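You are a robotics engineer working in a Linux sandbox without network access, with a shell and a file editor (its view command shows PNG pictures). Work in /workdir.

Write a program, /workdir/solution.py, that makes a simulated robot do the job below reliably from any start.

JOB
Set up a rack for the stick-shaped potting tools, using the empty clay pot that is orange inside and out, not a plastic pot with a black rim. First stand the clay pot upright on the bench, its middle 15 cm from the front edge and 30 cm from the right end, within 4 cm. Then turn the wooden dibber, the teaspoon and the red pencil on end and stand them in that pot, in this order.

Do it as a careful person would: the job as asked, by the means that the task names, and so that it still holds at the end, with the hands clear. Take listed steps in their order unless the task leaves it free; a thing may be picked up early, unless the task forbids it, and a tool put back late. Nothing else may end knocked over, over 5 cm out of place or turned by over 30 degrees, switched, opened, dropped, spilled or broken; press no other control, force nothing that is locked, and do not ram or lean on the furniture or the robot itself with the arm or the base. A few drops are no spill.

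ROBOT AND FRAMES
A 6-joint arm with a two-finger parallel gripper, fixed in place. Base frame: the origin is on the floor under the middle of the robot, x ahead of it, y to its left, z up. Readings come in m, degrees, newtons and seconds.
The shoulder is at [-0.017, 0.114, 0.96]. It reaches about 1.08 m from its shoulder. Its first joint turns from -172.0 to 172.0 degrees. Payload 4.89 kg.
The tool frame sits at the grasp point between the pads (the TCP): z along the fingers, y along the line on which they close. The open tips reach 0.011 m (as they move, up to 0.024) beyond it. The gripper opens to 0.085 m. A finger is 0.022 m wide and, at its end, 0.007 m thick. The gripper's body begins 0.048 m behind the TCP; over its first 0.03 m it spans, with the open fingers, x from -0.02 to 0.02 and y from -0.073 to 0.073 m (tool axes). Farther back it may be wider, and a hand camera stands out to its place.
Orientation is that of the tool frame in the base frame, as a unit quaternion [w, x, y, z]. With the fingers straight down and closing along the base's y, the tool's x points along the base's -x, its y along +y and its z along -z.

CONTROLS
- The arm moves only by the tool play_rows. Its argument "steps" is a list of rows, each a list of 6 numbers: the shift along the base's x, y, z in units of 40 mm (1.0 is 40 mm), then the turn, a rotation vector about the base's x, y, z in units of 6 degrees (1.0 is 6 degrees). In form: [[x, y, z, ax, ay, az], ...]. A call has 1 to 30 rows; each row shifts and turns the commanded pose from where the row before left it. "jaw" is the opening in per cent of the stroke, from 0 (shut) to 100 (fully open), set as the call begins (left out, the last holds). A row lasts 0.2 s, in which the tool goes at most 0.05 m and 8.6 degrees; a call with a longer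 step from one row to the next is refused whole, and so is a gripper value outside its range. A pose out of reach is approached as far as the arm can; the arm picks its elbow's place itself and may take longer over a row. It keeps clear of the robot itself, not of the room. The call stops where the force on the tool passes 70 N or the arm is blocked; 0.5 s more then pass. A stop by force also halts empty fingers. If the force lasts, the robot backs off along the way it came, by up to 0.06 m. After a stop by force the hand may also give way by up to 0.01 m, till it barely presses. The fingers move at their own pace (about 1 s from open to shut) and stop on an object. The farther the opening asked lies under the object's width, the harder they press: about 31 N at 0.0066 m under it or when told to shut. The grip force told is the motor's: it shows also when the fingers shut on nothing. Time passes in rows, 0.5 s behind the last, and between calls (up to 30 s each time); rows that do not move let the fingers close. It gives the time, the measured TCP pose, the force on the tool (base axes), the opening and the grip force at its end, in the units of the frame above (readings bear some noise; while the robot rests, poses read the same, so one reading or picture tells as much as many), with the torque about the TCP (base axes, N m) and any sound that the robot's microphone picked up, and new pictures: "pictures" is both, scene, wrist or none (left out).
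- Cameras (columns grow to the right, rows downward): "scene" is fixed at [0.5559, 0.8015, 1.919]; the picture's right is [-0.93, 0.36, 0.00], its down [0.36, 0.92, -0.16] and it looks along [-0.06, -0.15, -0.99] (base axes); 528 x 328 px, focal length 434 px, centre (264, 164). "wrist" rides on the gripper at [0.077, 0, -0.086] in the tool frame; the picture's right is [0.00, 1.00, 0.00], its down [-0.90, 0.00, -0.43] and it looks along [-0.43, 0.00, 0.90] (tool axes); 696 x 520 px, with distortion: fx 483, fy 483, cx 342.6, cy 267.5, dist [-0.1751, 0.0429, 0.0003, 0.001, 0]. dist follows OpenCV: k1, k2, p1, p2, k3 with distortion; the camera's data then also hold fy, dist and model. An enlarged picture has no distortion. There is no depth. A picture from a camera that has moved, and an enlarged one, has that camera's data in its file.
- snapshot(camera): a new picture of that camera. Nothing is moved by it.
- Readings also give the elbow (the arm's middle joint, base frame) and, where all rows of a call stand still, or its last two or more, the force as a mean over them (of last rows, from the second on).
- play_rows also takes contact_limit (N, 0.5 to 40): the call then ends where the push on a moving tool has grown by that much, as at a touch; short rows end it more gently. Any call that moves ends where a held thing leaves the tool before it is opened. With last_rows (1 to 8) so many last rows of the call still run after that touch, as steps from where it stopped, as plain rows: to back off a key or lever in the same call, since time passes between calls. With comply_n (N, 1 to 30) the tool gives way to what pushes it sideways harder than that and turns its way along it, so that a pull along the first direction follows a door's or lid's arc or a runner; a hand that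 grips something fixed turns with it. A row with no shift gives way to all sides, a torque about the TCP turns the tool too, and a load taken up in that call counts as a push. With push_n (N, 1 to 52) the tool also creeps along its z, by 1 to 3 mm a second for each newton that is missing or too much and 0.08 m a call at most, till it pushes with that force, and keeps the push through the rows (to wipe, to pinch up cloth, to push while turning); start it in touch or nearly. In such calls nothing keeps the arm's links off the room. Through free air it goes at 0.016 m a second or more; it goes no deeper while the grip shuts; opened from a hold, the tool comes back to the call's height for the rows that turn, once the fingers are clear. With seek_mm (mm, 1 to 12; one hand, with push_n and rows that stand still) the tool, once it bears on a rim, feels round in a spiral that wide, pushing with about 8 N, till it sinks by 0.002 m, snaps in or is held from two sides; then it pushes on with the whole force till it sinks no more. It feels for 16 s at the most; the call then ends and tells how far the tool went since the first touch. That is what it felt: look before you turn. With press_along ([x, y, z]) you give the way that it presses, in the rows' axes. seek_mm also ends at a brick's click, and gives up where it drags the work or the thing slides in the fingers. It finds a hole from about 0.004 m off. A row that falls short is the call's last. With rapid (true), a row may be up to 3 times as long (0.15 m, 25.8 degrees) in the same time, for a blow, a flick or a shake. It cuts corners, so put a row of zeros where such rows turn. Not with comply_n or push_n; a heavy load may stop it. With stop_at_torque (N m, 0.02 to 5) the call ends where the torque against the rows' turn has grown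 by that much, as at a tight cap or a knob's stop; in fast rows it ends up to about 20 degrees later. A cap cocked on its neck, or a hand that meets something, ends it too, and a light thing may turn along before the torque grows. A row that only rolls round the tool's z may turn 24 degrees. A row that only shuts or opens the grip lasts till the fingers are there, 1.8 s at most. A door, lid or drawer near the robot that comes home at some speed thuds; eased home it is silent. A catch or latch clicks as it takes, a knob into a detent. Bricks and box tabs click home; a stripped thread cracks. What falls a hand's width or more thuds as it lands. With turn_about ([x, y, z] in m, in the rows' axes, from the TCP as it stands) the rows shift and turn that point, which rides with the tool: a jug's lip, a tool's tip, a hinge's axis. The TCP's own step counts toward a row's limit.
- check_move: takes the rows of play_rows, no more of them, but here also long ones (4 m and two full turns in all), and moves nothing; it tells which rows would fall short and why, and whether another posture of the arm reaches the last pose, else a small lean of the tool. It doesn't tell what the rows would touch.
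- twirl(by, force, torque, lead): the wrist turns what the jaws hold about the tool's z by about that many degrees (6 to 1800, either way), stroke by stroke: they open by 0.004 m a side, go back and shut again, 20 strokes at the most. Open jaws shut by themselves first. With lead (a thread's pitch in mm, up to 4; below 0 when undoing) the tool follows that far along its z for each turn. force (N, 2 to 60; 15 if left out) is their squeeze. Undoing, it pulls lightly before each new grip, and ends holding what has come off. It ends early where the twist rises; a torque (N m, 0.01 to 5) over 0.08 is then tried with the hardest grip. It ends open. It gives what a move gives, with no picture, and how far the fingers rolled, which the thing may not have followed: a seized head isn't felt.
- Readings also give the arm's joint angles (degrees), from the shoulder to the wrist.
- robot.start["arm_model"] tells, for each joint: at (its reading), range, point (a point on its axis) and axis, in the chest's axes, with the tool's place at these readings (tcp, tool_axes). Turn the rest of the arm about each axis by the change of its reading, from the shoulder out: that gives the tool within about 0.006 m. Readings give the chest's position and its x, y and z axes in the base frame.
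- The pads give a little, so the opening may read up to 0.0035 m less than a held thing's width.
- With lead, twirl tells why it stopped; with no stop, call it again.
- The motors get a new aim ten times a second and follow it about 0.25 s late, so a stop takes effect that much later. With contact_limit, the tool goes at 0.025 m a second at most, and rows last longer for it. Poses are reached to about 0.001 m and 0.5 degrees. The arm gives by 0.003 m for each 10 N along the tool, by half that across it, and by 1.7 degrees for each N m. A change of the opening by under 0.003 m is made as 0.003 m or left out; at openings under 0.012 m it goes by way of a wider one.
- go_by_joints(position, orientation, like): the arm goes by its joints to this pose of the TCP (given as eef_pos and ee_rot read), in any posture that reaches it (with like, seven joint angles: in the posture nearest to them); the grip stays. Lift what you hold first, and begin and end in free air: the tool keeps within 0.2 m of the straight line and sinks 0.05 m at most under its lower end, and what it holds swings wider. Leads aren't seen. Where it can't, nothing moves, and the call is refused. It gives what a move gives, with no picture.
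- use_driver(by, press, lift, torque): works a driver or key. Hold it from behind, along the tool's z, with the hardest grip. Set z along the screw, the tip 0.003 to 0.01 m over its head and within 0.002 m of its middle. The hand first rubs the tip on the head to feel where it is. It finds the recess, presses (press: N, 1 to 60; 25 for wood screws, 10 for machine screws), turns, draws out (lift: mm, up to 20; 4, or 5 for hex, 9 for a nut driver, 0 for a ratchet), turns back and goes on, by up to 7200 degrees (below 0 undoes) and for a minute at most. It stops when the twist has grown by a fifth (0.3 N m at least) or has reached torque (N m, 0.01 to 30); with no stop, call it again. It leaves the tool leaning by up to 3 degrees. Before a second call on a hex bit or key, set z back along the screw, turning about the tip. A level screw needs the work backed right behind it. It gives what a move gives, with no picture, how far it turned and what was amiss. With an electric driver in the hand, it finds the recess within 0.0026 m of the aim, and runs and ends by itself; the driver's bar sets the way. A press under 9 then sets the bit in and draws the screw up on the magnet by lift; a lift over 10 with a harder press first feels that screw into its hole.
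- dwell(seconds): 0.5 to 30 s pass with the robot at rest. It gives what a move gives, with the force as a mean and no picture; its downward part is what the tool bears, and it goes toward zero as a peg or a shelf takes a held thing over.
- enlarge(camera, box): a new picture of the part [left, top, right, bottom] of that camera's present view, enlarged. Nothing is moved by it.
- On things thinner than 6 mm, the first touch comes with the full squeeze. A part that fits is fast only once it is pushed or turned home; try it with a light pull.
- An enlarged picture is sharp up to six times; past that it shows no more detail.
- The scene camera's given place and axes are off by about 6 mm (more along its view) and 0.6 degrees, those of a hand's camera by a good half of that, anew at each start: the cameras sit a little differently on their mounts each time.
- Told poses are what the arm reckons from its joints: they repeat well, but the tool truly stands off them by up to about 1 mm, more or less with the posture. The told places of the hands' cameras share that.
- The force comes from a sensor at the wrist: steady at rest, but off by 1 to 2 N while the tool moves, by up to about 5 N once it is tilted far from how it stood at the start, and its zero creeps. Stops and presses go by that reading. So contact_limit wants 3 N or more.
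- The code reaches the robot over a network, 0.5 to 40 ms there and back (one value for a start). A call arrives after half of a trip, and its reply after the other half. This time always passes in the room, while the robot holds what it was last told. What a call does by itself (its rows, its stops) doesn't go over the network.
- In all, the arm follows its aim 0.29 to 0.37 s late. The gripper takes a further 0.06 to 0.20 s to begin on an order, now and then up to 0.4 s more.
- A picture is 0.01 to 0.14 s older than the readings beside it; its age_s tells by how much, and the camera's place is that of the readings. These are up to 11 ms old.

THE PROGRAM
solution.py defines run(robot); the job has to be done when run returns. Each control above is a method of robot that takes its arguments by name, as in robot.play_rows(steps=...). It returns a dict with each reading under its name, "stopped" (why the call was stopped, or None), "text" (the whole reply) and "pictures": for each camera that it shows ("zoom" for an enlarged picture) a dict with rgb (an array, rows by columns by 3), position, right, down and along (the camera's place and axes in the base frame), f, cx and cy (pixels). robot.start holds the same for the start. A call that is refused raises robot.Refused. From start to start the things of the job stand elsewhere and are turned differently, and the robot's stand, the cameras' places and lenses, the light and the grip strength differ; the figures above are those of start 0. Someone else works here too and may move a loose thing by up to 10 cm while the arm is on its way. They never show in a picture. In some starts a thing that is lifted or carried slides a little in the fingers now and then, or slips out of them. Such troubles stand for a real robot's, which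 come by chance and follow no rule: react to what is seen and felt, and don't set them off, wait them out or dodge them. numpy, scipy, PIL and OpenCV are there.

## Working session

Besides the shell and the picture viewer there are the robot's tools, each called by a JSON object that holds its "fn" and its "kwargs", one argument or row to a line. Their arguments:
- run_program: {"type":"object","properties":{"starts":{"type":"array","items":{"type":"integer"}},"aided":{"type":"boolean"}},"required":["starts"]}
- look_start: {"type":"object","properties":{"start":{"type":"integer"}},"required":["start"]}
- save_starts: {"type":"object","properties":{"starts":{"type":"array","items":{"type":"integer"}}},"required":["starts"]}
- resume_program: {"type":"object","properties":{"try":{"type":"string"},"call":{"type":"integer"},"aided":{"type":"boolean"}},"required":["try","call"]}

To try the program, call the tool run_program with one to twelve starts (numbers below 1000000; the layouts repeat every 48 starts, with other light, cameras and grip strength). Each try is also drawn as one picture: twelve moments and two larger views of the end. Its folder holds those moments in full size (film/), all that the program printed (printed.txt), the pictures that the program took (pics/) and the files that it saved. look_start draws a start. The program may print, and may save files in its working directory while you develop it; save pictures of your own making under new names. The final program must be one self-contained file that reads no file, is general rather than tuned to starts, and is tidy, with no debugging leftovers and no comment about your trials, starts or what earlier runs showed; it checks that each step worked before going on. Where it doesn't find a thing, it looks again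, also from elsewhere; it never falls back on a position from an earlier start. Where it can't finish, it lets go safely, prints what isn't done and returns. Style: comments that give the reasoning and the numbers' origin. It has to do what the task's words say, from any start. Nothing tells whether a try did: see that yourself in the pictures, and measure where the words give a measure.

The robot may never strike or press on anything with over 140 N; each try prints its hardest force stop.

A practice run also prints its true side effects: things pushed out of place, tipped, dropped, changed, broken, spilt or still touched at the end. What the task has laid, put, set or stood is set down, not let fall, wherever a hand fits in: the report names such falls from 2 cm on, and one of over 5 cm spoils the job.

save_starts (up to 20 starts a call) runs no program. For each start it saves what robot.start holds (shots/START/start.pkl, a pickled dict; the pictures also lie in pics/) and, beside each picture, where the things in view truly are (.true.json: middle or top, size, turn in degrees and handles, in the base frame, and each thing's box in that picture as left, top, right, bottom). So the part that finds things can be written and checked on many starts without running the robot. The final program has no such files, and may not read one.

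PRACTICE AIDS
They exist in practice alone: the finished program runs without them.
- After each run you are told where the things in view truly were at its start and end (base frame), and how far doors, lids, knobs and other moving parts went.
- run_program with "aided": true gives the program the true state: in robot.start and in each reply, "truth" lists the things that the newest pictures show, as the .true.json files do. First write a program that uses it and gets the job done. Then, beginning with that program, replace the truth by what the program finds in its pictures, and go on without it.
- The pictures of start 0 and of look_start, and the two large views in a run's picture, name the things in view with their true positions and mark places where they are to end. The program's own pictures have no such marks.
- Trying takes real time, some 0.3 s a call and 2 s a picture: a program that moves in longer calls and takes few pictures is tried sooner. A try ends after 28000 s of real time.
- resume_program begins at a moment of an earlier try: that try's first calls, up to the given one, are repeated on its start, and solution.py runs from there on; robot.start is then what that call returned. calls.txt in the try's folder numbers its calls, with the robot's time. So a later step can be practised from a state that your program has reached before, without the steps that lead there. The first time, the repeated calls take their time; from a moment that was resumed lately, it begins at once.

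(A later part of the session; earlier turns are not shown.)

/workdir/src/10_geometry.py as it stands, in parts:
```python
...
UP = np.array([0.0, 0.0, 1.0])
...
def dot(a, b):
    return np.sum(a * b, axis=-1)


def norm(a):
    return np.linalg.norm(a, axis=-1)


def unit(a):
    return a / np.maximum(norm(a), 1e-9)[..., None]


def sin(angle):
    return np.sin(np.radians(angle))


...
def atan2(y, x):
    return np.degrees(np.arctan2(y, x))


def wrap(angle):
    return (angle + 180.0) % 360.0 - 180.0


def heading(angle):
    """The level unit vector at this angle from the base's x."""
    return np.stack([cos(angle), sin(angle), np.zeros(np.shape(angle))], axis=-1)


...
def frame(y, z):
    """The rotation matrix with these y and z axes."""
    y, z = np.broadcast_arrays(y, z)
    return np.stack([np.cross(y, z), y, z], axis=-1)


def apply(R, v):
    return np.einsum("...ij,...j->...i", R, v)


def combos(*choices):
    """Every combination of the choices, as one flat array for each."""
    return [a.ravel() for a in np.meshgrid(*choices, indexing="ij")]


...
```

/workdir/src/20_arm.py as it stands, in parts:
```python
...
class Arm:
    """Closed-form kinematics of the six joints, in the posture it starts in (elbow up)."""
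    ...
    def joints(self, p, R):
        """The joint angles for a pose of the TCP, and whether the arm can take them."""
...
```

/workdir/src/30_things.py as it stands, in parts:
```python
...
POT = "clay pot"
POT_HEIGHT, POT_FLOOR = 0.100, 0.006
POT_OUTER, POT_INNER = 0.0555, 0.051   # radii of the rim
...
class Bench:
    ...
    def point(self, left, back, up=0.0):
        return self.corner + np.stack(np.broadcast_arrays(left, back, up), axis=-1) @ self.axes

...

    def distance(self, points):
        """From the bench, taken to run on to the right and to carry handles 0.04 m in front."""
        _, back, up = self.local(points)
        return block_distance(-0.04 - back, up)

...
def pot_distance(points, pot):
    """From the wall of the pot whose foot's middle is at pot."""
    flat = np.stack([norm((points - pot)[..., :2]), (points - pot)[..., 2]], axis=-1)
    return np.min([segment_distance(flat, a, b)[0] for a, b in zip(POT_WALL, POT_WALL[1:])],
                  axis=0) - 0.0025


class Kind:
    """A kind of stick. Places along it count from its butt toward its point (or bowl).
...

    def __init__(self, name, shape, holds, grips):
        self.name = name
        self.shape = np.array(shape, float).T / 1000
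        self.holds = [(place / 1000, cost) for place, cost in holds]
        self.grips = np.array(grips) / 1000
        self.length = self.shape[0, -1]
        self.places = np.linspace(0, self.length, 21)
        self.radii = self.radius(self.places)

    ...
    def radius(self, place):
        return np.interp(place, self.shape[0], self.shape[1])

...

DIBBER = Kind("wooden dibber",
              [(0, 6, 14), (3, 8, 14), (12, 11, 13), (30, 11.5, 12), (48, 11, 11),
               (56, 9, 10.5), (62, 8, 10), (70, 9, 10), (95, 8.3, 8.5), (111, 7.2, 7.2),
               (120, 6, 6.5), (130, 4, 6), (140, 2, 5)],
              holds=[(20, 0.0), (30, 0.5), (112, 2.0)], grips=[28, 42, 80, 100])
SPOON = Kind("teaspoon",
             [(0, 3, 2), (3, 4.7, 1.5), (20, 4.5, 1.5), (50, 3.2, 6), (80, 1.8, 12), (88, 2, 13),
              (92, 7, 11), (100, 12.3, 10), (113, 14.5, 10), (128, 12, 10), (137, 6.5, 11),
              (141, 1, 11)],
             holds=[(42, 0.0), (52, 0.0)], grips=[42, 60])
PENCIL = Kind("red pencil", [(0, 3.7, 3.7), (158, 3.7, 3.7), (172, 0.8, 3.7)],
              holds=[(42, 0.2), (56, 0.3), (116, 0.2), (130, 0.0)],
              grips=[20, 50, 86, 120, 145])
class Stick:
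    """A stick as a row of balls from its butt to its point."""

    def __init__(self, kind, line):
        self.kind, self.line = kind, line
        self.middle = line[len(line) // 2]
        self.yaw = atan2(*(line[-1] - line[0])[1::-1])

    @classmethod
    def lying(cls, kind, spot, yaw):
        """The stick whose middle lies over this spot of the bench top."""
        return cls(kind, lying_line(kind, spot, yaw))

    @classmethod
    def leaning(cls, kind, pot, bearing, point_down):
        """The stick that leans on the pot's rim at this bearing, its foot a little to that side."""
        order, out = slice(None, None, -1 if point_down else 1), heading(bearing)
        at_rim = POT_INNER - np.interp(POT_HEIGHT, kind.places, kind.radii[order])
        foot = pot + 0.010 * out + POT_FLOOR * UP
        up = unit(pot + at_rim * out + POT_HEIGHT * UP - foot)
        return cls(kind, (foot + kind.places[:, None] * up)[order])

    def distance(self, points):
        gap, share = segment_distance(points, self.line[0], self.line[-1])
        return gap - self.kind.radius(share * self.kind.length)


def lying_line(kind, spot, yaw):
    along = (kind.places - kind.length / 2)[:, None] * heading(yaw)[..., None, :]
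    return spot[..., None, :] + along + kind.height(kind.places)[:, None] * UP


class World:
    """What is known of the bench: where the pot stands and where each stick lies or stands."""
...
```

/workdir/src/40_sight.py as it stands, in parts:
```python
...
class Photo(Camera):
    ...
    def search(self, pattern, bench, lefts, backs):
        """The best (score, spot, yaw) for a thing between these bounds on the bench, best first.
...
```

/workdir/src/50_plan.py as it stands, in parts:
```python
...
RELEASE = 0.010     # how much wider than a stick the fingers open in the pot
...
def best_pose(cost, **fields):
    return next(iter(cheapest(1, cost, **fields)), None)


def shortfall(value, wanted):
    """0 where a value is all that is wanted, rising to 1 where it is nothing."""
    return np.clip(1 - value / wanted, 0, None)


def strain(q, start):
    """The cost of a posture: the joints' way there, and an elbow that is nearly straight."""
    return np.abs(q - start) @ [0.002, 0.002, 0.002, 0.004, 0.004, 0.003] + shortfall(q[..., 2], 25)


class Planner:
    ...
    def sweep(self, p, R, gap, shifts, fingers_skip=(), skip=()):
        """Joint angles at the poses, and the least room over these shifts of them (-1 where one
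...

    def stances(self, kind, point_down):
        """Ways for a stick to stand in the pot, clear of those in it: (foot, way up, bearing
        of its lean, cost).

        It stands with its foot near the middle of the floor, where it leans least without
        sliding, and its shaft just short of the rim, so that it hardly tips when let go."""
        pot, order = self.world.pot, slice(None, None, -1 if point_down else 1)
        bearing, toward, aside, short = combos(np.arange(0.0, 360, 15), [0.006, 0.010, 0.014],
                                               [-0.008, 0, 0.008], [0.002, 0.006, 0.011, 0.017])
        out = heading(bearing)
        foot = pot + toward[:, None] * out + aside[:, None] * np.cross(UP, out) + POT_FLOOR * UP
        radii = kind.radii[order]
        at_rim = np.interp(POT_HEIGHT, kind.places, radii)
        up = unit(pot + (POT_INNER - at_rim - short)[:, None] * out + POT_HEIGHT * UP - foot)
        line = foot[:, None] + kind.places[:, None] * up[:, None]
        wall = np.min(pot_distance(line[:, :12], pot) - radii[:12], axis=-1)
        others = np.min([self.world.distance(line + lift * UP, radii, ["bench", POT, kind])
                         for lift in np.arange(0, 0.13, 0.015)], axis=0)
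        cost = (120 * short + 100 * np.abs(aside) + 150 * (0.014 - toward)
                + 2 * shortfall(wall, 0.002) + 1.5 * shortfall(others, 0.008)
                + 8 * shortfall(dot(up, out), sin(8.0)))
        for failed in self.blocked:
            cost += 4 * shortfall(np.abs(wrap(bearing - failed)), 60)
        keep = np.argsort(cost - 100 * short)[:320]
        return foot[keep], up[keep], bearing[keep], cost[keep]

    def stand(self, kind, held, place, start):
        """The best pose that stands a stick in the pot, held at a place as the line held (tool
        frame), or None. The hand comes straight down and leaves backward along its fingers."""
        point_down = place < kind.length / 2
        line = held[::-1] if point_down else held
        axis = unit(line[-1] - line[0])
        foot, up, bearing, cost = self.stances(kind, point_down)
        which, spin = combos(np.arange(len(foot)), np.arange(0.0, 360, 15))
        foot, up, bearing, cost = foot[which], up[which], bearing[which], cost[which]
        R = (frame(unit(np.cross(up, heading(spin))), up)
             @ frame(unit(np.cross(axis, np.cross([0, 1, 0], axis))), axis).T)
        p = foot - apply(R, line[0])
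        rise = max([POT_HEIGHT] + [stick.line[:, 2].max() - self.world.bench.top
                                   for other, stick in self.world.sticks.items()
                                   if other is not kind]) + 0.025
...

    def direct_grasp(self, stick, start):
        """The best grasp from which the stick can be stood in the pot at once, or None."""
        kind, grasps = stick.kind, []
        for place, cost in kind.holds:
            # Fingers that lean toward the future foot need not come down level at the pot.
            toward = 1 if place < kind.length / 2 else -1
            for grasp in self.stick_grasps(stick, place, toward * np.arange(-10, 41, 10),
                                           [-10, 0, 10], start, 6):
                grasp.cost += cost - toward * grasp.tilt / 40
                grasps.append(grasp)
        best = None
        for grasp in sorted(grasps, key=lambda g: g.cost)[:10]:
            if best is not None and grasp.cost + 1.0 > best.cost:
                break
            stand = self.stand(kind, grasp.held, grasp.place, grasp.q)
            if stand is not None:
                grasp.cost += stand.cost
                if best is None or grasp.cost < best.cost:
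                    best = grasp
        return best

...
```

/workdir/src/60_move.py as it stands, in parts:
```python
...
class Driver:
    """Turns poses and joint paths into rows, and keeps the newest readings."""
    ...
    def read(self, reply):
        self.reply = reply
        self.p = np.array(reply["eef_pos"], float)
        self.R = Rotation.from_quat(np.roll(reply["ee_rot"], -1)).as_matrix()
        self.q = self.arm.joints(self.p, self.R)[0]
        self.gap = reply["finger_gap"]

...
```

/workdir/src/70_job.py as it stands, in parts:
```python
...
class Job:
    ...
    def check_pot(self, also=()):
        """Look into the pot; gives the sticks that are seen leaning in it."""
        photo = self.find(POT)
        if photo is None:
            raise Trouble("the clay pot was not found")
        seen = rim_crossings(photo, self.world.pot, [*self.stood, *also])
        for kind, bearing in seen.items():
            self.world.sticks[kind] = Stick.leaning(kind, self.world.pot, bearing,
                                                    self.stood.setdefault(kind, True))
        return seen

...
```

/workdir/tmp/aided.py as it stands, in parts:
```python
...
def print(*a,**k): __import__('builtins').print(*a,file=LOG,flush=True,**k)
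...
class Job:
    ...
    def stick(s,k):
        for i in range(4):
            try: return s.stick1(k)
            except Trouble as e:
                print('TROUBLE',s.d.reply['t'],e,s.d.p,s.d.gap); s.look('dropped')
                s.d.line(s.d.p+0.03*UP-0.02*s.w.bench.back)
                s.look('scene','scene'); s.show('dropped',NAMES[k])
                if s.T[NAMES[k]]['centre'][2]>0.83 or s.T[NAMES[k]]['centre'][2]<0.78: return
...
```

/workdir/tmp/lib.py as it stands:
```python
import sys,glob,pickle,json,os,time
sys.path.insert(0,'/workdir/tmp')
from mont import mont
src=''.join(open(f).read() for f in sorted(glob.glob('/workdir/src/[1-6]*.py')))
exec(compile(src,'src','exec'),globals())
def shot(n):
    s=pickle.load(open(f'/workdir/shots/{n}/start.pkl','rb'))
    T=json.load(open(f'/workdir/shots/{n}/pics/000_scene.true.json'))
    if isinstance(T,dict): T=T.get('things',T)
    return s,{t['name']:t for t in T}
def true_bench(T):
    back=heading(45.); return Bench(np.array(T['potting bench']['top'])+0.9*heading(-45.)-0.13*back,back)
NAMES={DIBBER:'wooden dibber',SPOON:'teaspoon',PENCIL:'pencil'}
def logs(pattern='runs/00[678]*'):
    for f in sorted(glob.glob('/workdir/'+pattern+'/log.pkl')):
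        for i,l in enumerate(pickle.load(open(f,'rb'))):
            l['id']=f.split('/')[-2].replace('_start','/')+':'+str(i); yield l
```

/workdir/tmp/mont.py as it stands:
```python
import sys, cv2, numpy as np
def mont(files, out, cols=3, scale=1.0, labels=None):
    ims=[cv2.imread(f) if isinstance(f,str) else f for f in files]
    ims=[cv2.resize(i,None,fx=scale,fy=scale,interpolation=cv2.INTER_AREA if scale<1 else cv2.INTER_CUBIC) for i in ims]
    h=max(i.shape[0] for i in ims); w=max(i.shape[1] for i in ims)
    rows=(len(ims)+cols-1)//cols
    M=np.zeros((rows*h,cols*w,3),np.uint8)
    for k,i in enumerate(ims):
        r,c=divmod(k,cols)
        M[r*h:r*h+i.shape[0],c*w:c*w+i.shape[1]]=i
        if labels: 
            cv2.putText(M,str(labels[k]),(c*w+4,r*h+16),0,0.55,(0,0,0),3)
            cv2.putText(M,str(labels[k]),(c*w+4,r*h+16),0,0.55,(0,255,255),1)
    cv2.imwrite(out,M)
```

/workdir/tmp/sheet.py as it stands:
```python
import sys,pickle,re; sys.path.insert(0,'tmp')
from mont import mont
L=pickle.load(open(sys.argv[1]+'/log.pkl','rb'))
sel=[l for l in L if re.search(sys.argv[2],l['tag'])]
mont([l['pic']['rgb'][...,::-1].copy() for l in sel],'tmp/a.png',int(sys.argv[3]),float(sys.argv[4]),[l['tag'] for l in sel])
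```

```bash
cd /workdir && cut -c1-170 runs/009_start0/log.txt | head -70; echo; cut -c1-150 runs/009_start6/log.txt | sed -n 28,110p; tail -1 runs/009_start6/log.txt
```

```text
    0find_bench 
    6 ->find_bench ('[0.874, 0.231, 0.8]', np.float64(44.93955946397934))
    6survey photo
   21   ->fits clay pot 
   21   ->fits clay pot 0.96e(2,-2)
   21   ->fits clay pot 
   21   ->fits wooden dibber 
   21   ->fits wooden dibber 
   21   ->fits wooden dibber 0.82e(2,-3,0) 0.82e(2,-3,0) 0.45e(-11,82,-71)
   21   ->fits teaspoon 0.65e(0,-3,0)
   21   ->fits teaspoon 
   21   ->fits teaspoon 
   21   ->fits red pencil 
   21   ->fits red pencil 0.93e(1,1,0) 0.79e(8,-8,-179) 0.71e(-10,17,-0)
   21   ->fits red pencil 0.97e(4,-4,0) 0.75e(9,-13,180) 0.70e(-11,16,-0)
   21  find clay pot
   28     ->fits clay pot 0.95e(-0,-3) 0.95e(-0,-3)
   28 ->check_pot {} nearer 0.005315946411768757 
   28carry_pot [0.768, 0.549, 0.8]
   32  expect clay pot
        agrees clay pot seen 0.83 score 0.92 e(-1,-3)
   36   ->feel False [0.0, 0.0, 0.0] gap 0.0324
   37   ->shut_on 0.0056
   45   ->feel True [0.0, -0.0, 0.012] gap 0.0056
   48  find clay pot
   52     ->fits clay pot 0.98e(-2,-3) 0.98e(-2,-3)
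   52 ->check_pot {} nearer 0.005315946411768757 
   52stand_stick wooden dibber
   52  find wooden dibber
   56     ->fits wooden dibber 0.83e(-0,-3,-0) 0.64e(9,0,1) 0.45e(6,60,-71)
   56   ->direct_grasp <cost=4.217 place=0.112 tilt=-30.0 skew=0.0 q=[74, 62, 51, 133, 113, -132]>
   56  pick wooden dibber <cost=4.217 place=0.112 tilt=-30.0 skew=0.0 q=[74, 62, 51, 133, 113, -132]>
   60    expect wooden dibber
        agrees wooden dibber seen 1.00 score 0.73 e(-0,-3,-0)
   64     ->feel True [0.0, -0.0, 0.006] gap 0.0425
   67     ->shut_on 0.0157
   69  insert
   76    expect clay pot
        agrees clay pot seen 0.02 score 0.27 e(-2,-3)
   83     ->feel True [0.0, 0.0, 0.018] gap 0.0157
   89    find clay pot
   94       ->fits clay pot 0.93e(-2,-3)
   94   ->check_pot {'wooden dibber': '104.0000'} nearer 0.005315946411768757 wooden dibber [0.759, 0.579, 0.875] tilt 72 z [0.805, 0.945]
   94stand_stick teaspoon
   94  find teaspoon
   96     ->fits teaspoon 0.78e(-4,-1,-0) 0.49e(-49,74,177) 0.47e(-43,78,168)
   96   ->direct_grasp <cost=7.082 place=0.042 tilt=20.0 skew=0.0 q=[9, 68, 29, 90, 72, -113]>
   96  pick teaspoon <cost=7.082 place=0.042 tilt=20.0 skew=0.0 q=[9, 68, 29, 90, 72, -113]>
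  102    expect teaspoon
        agrees teaspoon seen 1.00 score 0.72 e(-4,-1,-0)
  105     ->feel True [0.0, 0.0, 0.007] gap 0.0353
  108     ->shut_on 0.0079
  110  insert
  116    expect clay pot
        agrees clay pot seen 0.00 score 0.00 e(-2,-3)
  126     ->feel True [-0.0, 0.001, 0.013] gap 0.0079
  132    find clay pot
  136       ->fits clay pot 0.93e(0,-4) 0.93e(-0,-4)
  136   ->check_pot {'wooden dibber': '104.0000', 'teaspoon': '346.0000'} nearer 0.005315946411768757 wooden dibber [0.76, 0.579, 0.875] tilt 72 z [0.805, 0.945]; teaspoo
  136stand_stick red pencil
  136  find red pencil
  140     ->fits red pencil 0.98e(1,-2,0) 0.80e(6,-11,179) 0.71e(-12,15,-1)
  140   ->direct_grasp None
  140  fetch red pencil
  140    pick red pencil <cost=3.487 place=0.145 tilt=-40.0 skew=-15.0 q=[46, 78, 23, 120, 54, -58]>
  146      expect red pencil
        agrees red pencil seen 0.70 score 0.97 e(1,-2,0)
  150       ->feel True [-0.0, 0.0, 0.007] gap 0.0376
  153       ->shut_on 0.0065
  155    lay

   52stand_stick wooden dibber
   52  find wooden dibber
   56     ->fits wooden dibber 0.85e(-1,-0,0) 0.61e(-6,8,0)
   56   ->direct_grasp <cost=4.336 place=0.112 tilt=-30.0 skew=0.0 q=[54, 60, 53, 125, 62, -66]>
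   56  pick wooden dibber <cost=4.336 place=0.112 tilt=-30.0 skew=0.0 q=[54, 60, 53, 125, 62, -66]>
   63    expect wooden dibber
        agrees wooden dibber seen 1.00 score 0.58 e(-1,-0,0)
   66     ->feel True [-0.001, 0.0, 0.006] gap 0.0428
   69     ->shut_on 0.0156
   71  insert
   77    expect clay pot
        agrees clay pot seen 0.06 score 0.48 e(0,0)
   85     ->feel True [0.001, -0.0, 0.016] gap 0.0156
   90    find clay pot
   94       ->fits clay pot 0.94e(0,0)
   94   ->check_pot {'wooden dibber': '322.0000'} nearer 0.0034546360018025608 wooden dibber [0.743, 0.505, 0.866] tilt 53 z [0.803, 0.929]
   94stand_stick teaspoon
   94  find teaspoon
   97     ->fits teaspoon 0.73e(-2,0,1) 0.46e(16,5,1)
   97   ->direct_grasp None
   97  fetch teaspoon
   97    pick teaspoon <cost=0.439 place=0.06 tilt=5.0 skew=0.0 q=[12, 62, 40, 97, 90, -1]>
  104      expect teaspoon
        agrees teaspoon seen 1.00 score 0.53 e(-2,0,1)
  108       ->feel True [-0.001, 0.001, 0.008] gap 0.0297
  110       ->shut_on 0.0071
  112    lay
  124       ->feel True [0.0, -0.0, 0.009] gap 0.0071
  127  find teaspoon
  131     ->fits teaspoon 0.70e(1,-0,0)
  131   ->direct_grasp <cost=7.187 place=0.042 tilt=20.0 skew=0.0 q=[14, 50, 73, 142, 85, 167]>
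  131  pick teaspoon <cost=7.187 place=0.042 tilt=20.0 skew=0.0 q=[14, 50, 73, 142, 85, 167]>
  136    expect teaspoon
        agrees teaspoon seen 1.00 score 0.78 e(1,-0,0)
  139     ->feel True [0.0, -0.0, 0.007] gap 0.0347
  142     ->shut_on 0.008
  143  insert
  154    expect clay pot
        agrees clay pot seen 0.00 score 0.00 e(0,0)
  162     ->feel True [0.0, 0.0, 0.059] gap 0.008
  162   TROUBLE in insert: the teaspoon met something above the pot's floor gap 0.008 p [0.7327 0.5305 0.9532]
  162  recover
  165    lay
  179       ->feel True [0.001, 0.001, 0.008] gap 0.008
  182    find clay pot
  186       ->fits clay pot 0.94e(-2,-0)
  186   ->check_pot {'wooden dibber': '320.0000'} nearer 0.0034546360018025608 wooden dibber [0.744, 0.502, 0.866] tilt 53 z [0.803, 0.929]
  186  find teaspoon
  189     ->fits teaspoon 0.67e(1,-0,1)
  189   ->direct_grasp None
  189  fetch teaspoon
  189    pick teaspoon <cost=0.105 place=0.042 tilt=5.0 skew=0.0 q=[15, 55, 56, 117, 89, 167]>
  194      expect teaspoon
        agrees teaspoon seen 0.96 score 0.78 e(1,-0,1)
  197       ->feel True [-0.0, -0.0, 0.007] gap 0.0315
  200       ->shut_on 0.0085
  202    lay
  206       ->feel True [0.0, -0.0, 0.009] gap 0.0085
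  209    find clay pot
  214       ->fits clay pot 0.94e(-0,-1)
  214   ->check_pot {'wooden dibber': '320.0000'} nearer 0.0034546360018025608 wooden dibber [0.744, 0.502, 0.866] tilt 53 z [0.803, 0.929]
  214  find teaspoon
  216     ->fits teaspoon 0.73e(2,1,-0)
  216   ->direct_grasp None
  216  fetch teaspoon
  216    pick teaspoon <cost=0.107 place=0.042 tilt=5.0 skew=0.0 q=[15, 56, 56, 116, 89, 167]>
  221      expect teaspoon
        agrees teaspoon seen 0.96 score 0.79 e(2,1,-0)
  224       ->feel True [-0.0, -0.001, 0.007] gap 0.0308
  227       ->shut_on 0.0085
  229    lay
  234       ->feel True [0.0, -0.001, 0.009] gap 0.0085
  237    find clay pot
  241       ->fits clay pot 0.94e(-1,-1)
  241   ->check_pot {'wooden dibber': '320.0000'} nearer 0.0034546360018025608 wooden dibber [0.744, 0.502, 0.866] tilt 53 z [0.803, 0.929]
  241  find teaspoon
  243     ->fits teaspoon 0.69e(1,0,-0)
  243   ->direct_grasp None
  243  fetch teaspoon
  243    pick teaspoon <cost=0.104 place=0.042 tilt=5.0 skew=0.0 q=[15, 55, 56, 117, 89, 167]>
  249      expect teaspoon
        agrees teaspoon seen 0.96 score 0.79 e(1,0,-0)
  252       ->feel True [0.0, 0.001, 0.007] gap 0.0313
cpu 32.589464533000005
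```

```bash
cd /workdir && cat > tmp/t12.py <<'E'
import glob,re
for f in sorted(glob.glob('runs/00[78]*/log.txt')):
    cur=[]
    for ln in open(f):
        m=re.search(r'grasp (.*) at ([\d.]+) tilt ([-\d.]+)',ln)
        if m: cur=[m.group(1)[-6:],m.group(2),m.group(3)]
        m=re.search(r'floor touch (\w+) \[(.*)\]',ln)
        if m: cur.append('dz %.0f'%(1000*float(m.group(2).split()[2])))
        m=re.search(r'lean~ (\d+) rel \[(.*?)\] \d+s (in|open|stood)',ln)
        if m: cur.append('%s %s (%s)'%(m.group(3),m.group(1),','.join('%.0f'%(1000*float(x)) for x in m.group(2).split())))
        m=re.search(r'planned foot \[.*?\] ([\d.]+) bearing ([-\d.]+) tool heading ([-\d.]+).*lean ([\d.]+)',ln)
        if m: print(f[5:16],*cur,'| foot',m.group(1),'lean',m.group(4),'rel',round((float(m.group(2))-float(m.group(3))+180)%360-180))
E
python3 tmp/t12.py | sort -k2,3; python3 tmp/sheet.py runs/009_start6 'insert|pot' 5 0.5
```

```text
008_start1/ dibber 0.112 -30.0 dz 3 in 12 (12,-22) open 18 (19,-27) stood 18 (19,-27) | foot 0.012 lean 12.0 rel 0Traceback (most recent call last):
  File "/workdir/tmp/t12.py", line 8, in <module>
    if m: cur.append('dz %.0f'%(1000*float(m.group(2).split()[2])))
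                                     ~~~~~^^^^^^^^^^^^^^^^^^^^^^^
ValueError: could not convert string to float: '0.0011]'
```

```bash
cd /workdir && sed -i 's/floor touch (\\w+) \\\[(\.\*)\\\]/floor touch (\\w+) \\[(.*?)\\]/' tmp/t12.py && python3 tmp/t12.py | sed 's/_start/\//' | sort -k2,3
```

```text
008/1/ aspoon 0.042 30.0 dz 1 in 9 (16,19) open 20 (30,20) stood 20 (30,20) | foot 0.014 lean 12.0 rel 7
008/13 aspoon 0.042 20.0 dz -0 in 6 (24,10) open 17 (29,22) stood 17 (29,22) | foot 0.014 lean 12.0 rel 10
008/2/ aspoon 0.042 30.0 dz 2 in 8 (-14,20) open 18 (-11,35) stood 18 (-11,35) | foot 0.014 lean 12.0 rel 7
008/28 aspoon 0.042 30.0 dz -6 in 4 (15,19) open 16 (-8,11) stood 31 (-24,5) | foot 0.014 lean 12.0 rel 7
008/3/ aspoon 0.042 20.0 dz 1 in 9 (20,13) open 20 (33,14) stood 20 (33,14) | foot 0.014 lean 12.0 rel -10
008/5/ aspoon 0.042 20.0 dz 1 in 12 (23,16) open 19 (33,15) stood 19 (33,15) | foot 0.014 lean 15.0 rel -5
008/9/ aspoon 0.042 20.0 dz 1 in 12 (26,10) open 19 (34,9) stood 19 (34,9) | foot 0.011 lean 17.0 rel -1
008/13 dibber 0.02 20.0 dz -0 in 8 (-7,29) open 35 (0,12) stood 35 (0,12) | foot 0.02 lean 8.0 rel 0
008/2/ dibber 0.02 40.0 dz 3 in 0 (26,15) open 1 (29,16) stood 1 (29,16) | foot 0.02 lean 8.0 rel 0
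008/3/ dibber 0.02 20.0 dz 1 in 8 (21,-22) open 12 (23,-24) stood 12 (23,-24) | foot 0.02 lean 8.0 rel 0
008/1/ dibber 0.112 -30.0 dz 3 in 12 (12,-22) open 18 (19,-27) stood 18 (19,-27) | foot 0.012 lean 12.0 rel 0
008/28 dibber 0.112 -30.0 dz 5 in 12 (19,-20) open 17 (21,-26) stood 17 (21,-26) | foot 0.012 lean 12.0 rel 0
008/5/ dibber 0.112 -20.0 dz 1 in 10 (19,-19) open 20 (25,-20) stood 20 (25,-20) | foot 0.016 lean 9.0 rel 0
008/7/ dibber 0.112 -30.0 dz 3 in 9 (14,-25) open 12 (16,-27) stood 12 (16,-27) | foot 0.016 lean 9.0 rel 0
008/9/ dibber 0.112 -20.0 dz 1 in 12 (12,-22) open 19 (13,-30) stood 19 (13,-30) | foot 0.012 lean 12.0 rel 0
008/1/ pencil 0.042 20.0 dz 1 in 11 (-31,30) open 27 (-26,26) stood 27 (-26,26) | foot 0.02 lean 15.0 rel 35
008/2/ pencil 0.042 30.0 dz 1 in 16 (36,-20) open 36 (22,-16) stood 36 (22,-16) | foot 0.016 lean 17.0 rel -39
008/5/ pencil 0.042 20.0 dz 1 in 14 (-37,21) open 14 (-37,22) stood 14 (-37,22) | foot 0.02 lean 15.0 rel 35
008/13 pencil 0.13 -10.0 dz -1 in 16 (-38,12) open 19 (-39,12) stood 19 (-39,12) | foot 0.012 lean 19.0 rel 51
008/28 pencil 0.13 -20.0 dz 4 in 11 (-37,22) open 11 (-37,22) stood 11 (-37,22) | foot 0.02 lean 15.0 rel 35
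008/3/ pencil 0.13 -30.0 dz 0 in 14 (-36,19) open 36 (-24,10) stood 36 (-24,10) | foot 0.021 lean 15.0 rel 19
008/7/ pencil 0.13 -10.0 dz 2 in 11 (41,11) open 11 (41,11) stood 11 (41,11) | foot 0.02 lean 15.0 rel 33
008/9/ pencil 0.13 -20.0 dz 2 in 14 (-29,29) open 16 (-31,30) stood 16 (-31,30) | foot 0.016 lean 17.0 rel 0
```

```bash
cd /workdir && python3 - <<'E'
s=open('src/30_things.py').read()
a=s.index("    @classmethod\n    def leaning"); b=s.index("    def distance(self, points):\n        gap, share")
s=s[:a]+s[b:]
s=s.replace('''def lying_line(''','''class Leaning(Stick):
    """A stick that leans on the pot's rim at a bearing. Its foot is not seen: it is where it was
    put, a little to that side, or it has slid across the floor. Both are kept clear of."""

    def __init__(self, kind, pot, bearing, point_down):
        order, out = slice(None, None, -1 if point_down else 1), heading(bearing)
        at_rim = POT_INNER - np.interp(POT_HEIGHT, kind.places, kind.radii[order])
        lines = []
        for toward in (0.014, -0.024):
            foot = pot + toward * out + POT_FLOOR * UP
            up = unit(pot + at_rim * out + POT_HEIGHT * UP - foot)
            lines.append((foot + kind.places[:, None] * up)[order])
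        super().__init__(kind, lines[0])
        self.slid = Stick(kind, lines[1])

    def distance(self, points):
        return np.minimum(super().distance(points), self.slid.distance(points))


def lying_line(''')
s=s.replace("holds=[(42, 0.0), (52, 0.0)], grips=[42, 60])","holds=[(30, 0.0), (42, 0.0)], grips=[42, 60])")
open('src/30_things.py','w').write(s)
s=open('src/50_plan.py').read()
a=s.index("    def stances("); b=s.index("    def direct_grasp")
s=s[:a]+'''    def stances(self, kind, point_down):
        """Ways for a stick to stand in the pot: (foot, way up, bearing of its lean, cost).

        With its foot on the side that it leans to it stands steeply and leaves room for the
        others. Its shaft should all but touch the rim: falling onto it kicks the foot away."""
        pot, radii = self.world.pot, kind.radii[::-1 if point_down else 1]
        bearing, toward, aside, short = combos(np.arange(0.0, 360, 15), [0.010, 0.014, 0.018],
                                               [-0.008, 0, 0.008], [0.0, 0.004, 0.009, 0.016])
        out = heading(bearing)
        foot = pot + toward[:, None] * out + aside[:, None] * np.cross(UP, out) + POT_FLOOR * UP
        at_rim = POT_INNER - np.interp(POT_HEIGHT, kind.places, radii) - short
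        up = unit(pot + at_rim[:, None] * out + POT_HEIGHT * UP - foot)
        line = foot[:, None] + kind.places[:, None] * up[:, None]
        # The spoon's bowl is wide but shallow, and it is stood with its back to the wall.
        radii = np.minimum(radii, kind.thickness / 2)
        wall = np.min(pot_distance(line[:, :10], pot) - radii[:10], axis=-1)
        others = np.min([self.world.distance(line + lift * UP, radii, ["bench", POT, kind])
                         for lift in np.arange(0, 0.13, 0.015)], axis=0)
        cost = (150 * short + 100 * np.abs(aside) + 60 * np.abs(toward - 0.014)
                + 2 * shortfall(wall, 0.003) + 2 * shortfall(others, 0.008)
                + 8 * shortfall(dot(up, out), sin(8.0)))
        for failed in self.blocked:
            cost += 4 * shortfall(np.abs(wrap(bearing - failed)), 45)
        return foot, up, bearing, cost

    def stand(self, kind, grasp, start):
        """The best pose that stands a stick so grasped in the pot, or None. The hand comes
        straight down, and leaves backward along its fingers."""
        point_down = grasp.place < kind.length / 2
        line = grasp.held[::-1 if point_down else 1]
        axis = unit(line[-1] - line[0])
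        foot, up, bearing, cost = self.stances(kind, point_down)
        which, spin = combos(np.arange(len(foot)), np.arange(0.0, 360, 15))
        R = (frame(unit(np.cross(up[which], heading(spin))), up[which])
             @ frame(unit(np.cross(axis, np.cross([0, 1, 0], axis))), axis).T)
        p = foot[which] - apply(R, line[0])
        q, ok = self.arm.joints(p, R)
        cost = np.where(ok, cost[which] + strain(q, start) + 2 * shortfall(-R[:, 2, 2], 0.6), np.inf)
        tops = [stick.line[:, 2].max() for other, stick in self.world.sticks.items() if other is not kind]
        rise = max(self.world.pot[2] + POT_HEIGHT, *tops, 0.0) - self.world.pot[2] + 0.025
        gap = 2 * kind.radius(grasp.place) + RELEASE
        # The room round the hand only adds to the cost, so the cheapest poses are tried first.
        best = None
        for batch in np.array_split(np.argsort(cost), 40):
            if cost[batch[0]] >= (best.cost if best else np.inf):
                break
            back = -R[batch, :, 2]
            shifts = [-0.004 * UP, 0.015 * UP, 0.02 * back, 0.035 * UP, 0.04 * back + 0.01 * UP,
                      0.06 * UP, rise * UP]
            room = self.sweep(p[batch], R[batch], gap, shifts, skip=[kind])[1]
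            pose = best_pose(np.where(room > 0.003, cost[batch] + 4 * shortfall(room, 0.012), np.inf),
                             p=p[batch], R=R[batch], bearing=bearing[which[batch]], q=q[batch], room=room, up=up[which[batch]], foot=foot[which[batch]])
            if pose and (best is None or pose.cost < best.cost):
                best, pose.rise, pose.gap = pose, rise, gap
        return best

'''+s[b:]
s=s.replace("self.stand(kind, grasp.held, grasp.place, grasp.q)","self.stand(kind, grasp, grasp.q)")
open('src/50_plan.py','w').write(s)
s=open('src/30_things.py').read()
s=s.replace("def __init__(self, name, shape, holds, grips):\n        self.name = name","def __init__(self, name, thickness, shape, holds, grips):\n        self.name, self.thickness = name, thickness / 1000")
s=s.replace('Kind("wooden dibber",','Kind("wooden dibber", 23,').replace('Kind("teaspoon",','Kind("teaspoon", 12,').replace('Kind("red pencil",','Kind("red pencil", 8,')
open('src/30_things.py','w').write(s)
s=open('src/70_job.py').read()
s=s.replace("Stick.leaning(kind, self.world.pot, bearing,\n                                                    self","Leaning(kind, self.world.pot, bearing,\n                                              self")
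open('src/70_job.py','w').write(s)
E
cat > tmp/t13.py <<'E'
from lib import *
rng=np.random.default_rng(0)
for n in range(0,32,2):
    s,T=shot(n); arm=Arm(s); w=World(true_bench(T)); P=Planner(arm,w); w.pot=w.bench.point(.3,.15); q=Driver(None,arm).q if 0 else np.array([40,50,60,120,90,0.])
    out=f'{n}'
    for k in (DIBBER,SPOON,PENCIL):
        t0=time.time()
        st=Stick.lying(k,w.bench.point(0.12 if k is SPOON else 0.6,0.13),rng.choice([-1,1])*0+atan2(*(w.bench.point(0.12 if k is SPOON else 0.6,0.13))[1::-1])+rng.uniform(-30,30)); w.sticks[k]=st
        g=P.direct_grasp(st,q)
        if g is None: out+=' | none'; del w.sticks[k]; continue
        p=P.stand(k,g,g.q)
        out+=f' | {1000*g.place:.0f} t{g.tilt:.0f} c{g.cost:.1f} b{p.bearing:.0f} rel{wrap(p.bearing-atan2(*p.R[1::-1,2])):.0f} ln{np.degrees(np.arccos(p.up[2])):.0f} f{1000*norm((p.foot-w.pot)[:2]):.0f} rm{1000*p.room:.0f} {time.time()-t0:.0f}s'
        w.sticks[k]=Leaning(k,w.pot,p.bearing+(rng.uniform(-60,60) if n%4 else 0),g.place<k.length/2)
    print(out)
E
python3 tmp/t13.py
```

```text
0 | 20 t20 c2.4 b90 rel0 ln10 f14 rm11 3s | 30 t20 c6.2 b15 rel-30 ln9 f20 rm9 2s | 42 t20 c2.8 b315 rel-18 ln15 f18 rm11 2s
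2 | 20 t20 c2.4 b330 rel0 ln10 f14 rm11 3s | 30 t20 c5.9 b60 rel17 ln12 f18 rm5 2s | 42 t20 c4.0 b180 rel67 ln16 f20 rm11 2s
4 | 20 t20 c2.5 b90 rel0 ln10 f14 rm11 3s | 30 t20 c6.3 b15 rel-30 ln9 f20 rm9 2s | 42 t20 c2.8 b315 rel-18 ln15 f18 rm11 2s
6 | 20 t20 c2.4 b330 rel0 ln10 f14 rm11 3s | 30 t20 c6.1 b15 rel14 ln13 f20 rm6 2s | 42 t20 c2.9 b60 rel18 ln15 f18 rm12 2s
8 | 20 t30 c2.3 b0 rel-0 ln10 f14 rm13 3s | 30 t10 c7.1 b285 rel-14 ln13 f20 rm4 2s | 42 t20 c3.9 b225 rel-81 ln15 f18 rm10 2s
10 | 20 t20 c2.4 b330 rel0 ln10 f14 rm11 3s | 30 t20 c5.7 b75 rel16 ln8 f18 rm10 2s | 42 t30 c3.8 b150 rel37 ln15 f18 rm12 2s
12 | 20 t20 c2.5 b330 rel0 ln10 f14 rm11 3s | 30 t20 c6.3 b45 rel30 ln9 f20 rm9 2s | 42 t20 c2.8 b105 rel18 ln15 f18 rm11 2s
14 | 20 t30 c2.3 b15 rel0 ln10 f14 rm13 3s | 30 t30 c5.1 b105 rel18 ln12 f18 rm6 2s | 42 t20 c4.1 b270 rel-67 ln16 f20 rm11 2s
16 | 20 t20 c2.4 b330 rel0 ln10 f14 rm11 3s | 30 t20 c6.2 b45 rel30 ln9 f20 rm9 2s | 42 t20 c2.9 b105 rel18 ln15 f18 rm11 2s
18 | 20 t20 c2.5 b90 rel0 ln10 f14 rm11 3s | 30 t30 c5.4 b330 rel-33 ln8 f18 rm10 2s | 42 t20 c2.7 b300 rel-35 ln15 f18 rm11 2s
20 | 20 t20 c2.4 b90 rel0 ln10 f14 rm11 3s | 30 t20 c6.1 b15 rel-30 ln9 f20 rm9 2s | 42 t30 c2.7 b315 rel-37 ln15 f18 rm12 2s
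22 | 20 t20 c2.5 b330 rel0 ln10 f14 rm11 3s | 30 t30 c5.2 b15 rel16 ln8 f18 rm10 2s | 42 t20 c2.8 b30 rel35 ln15 f18 rm11 2s
24 | 20 t20 c2.4 b330 rel0 ln10 f14 rm11 3s | 30 t30 c5.3 b45 rel30 ln9 f20 rm11 2s | 42 t20 c2.8 b105 rel18 ln15 f18 rm11 2s
26 | 20 t10 c3.7 b330 rel0 ln10 f14 rm9 3s | 30 t20 c5.8 b105 rel16 ln8 f18 rm10 2s | 42 t20 c3.1 b165 rel35 ln15 f18 rm11 2s
28 | 20 t20 c2.5 b330 rel0 ln10 f14 rm11 3s | 30 t20 c6.2 b45 rel30 ln9 f20 rm9 2s | 42 t20 c2.8 b105 rel18 ln15 f18 rm11 2s
30 | 20 t20 c2.5 b330 rel0 ln10 f14 rm11 3s | 30 t20 c5.8 b105 rel16 ln8 f18 rm9 2s | 42 t10 c4.4 b270 rel-64 ln16 f20 rm13 2s
```

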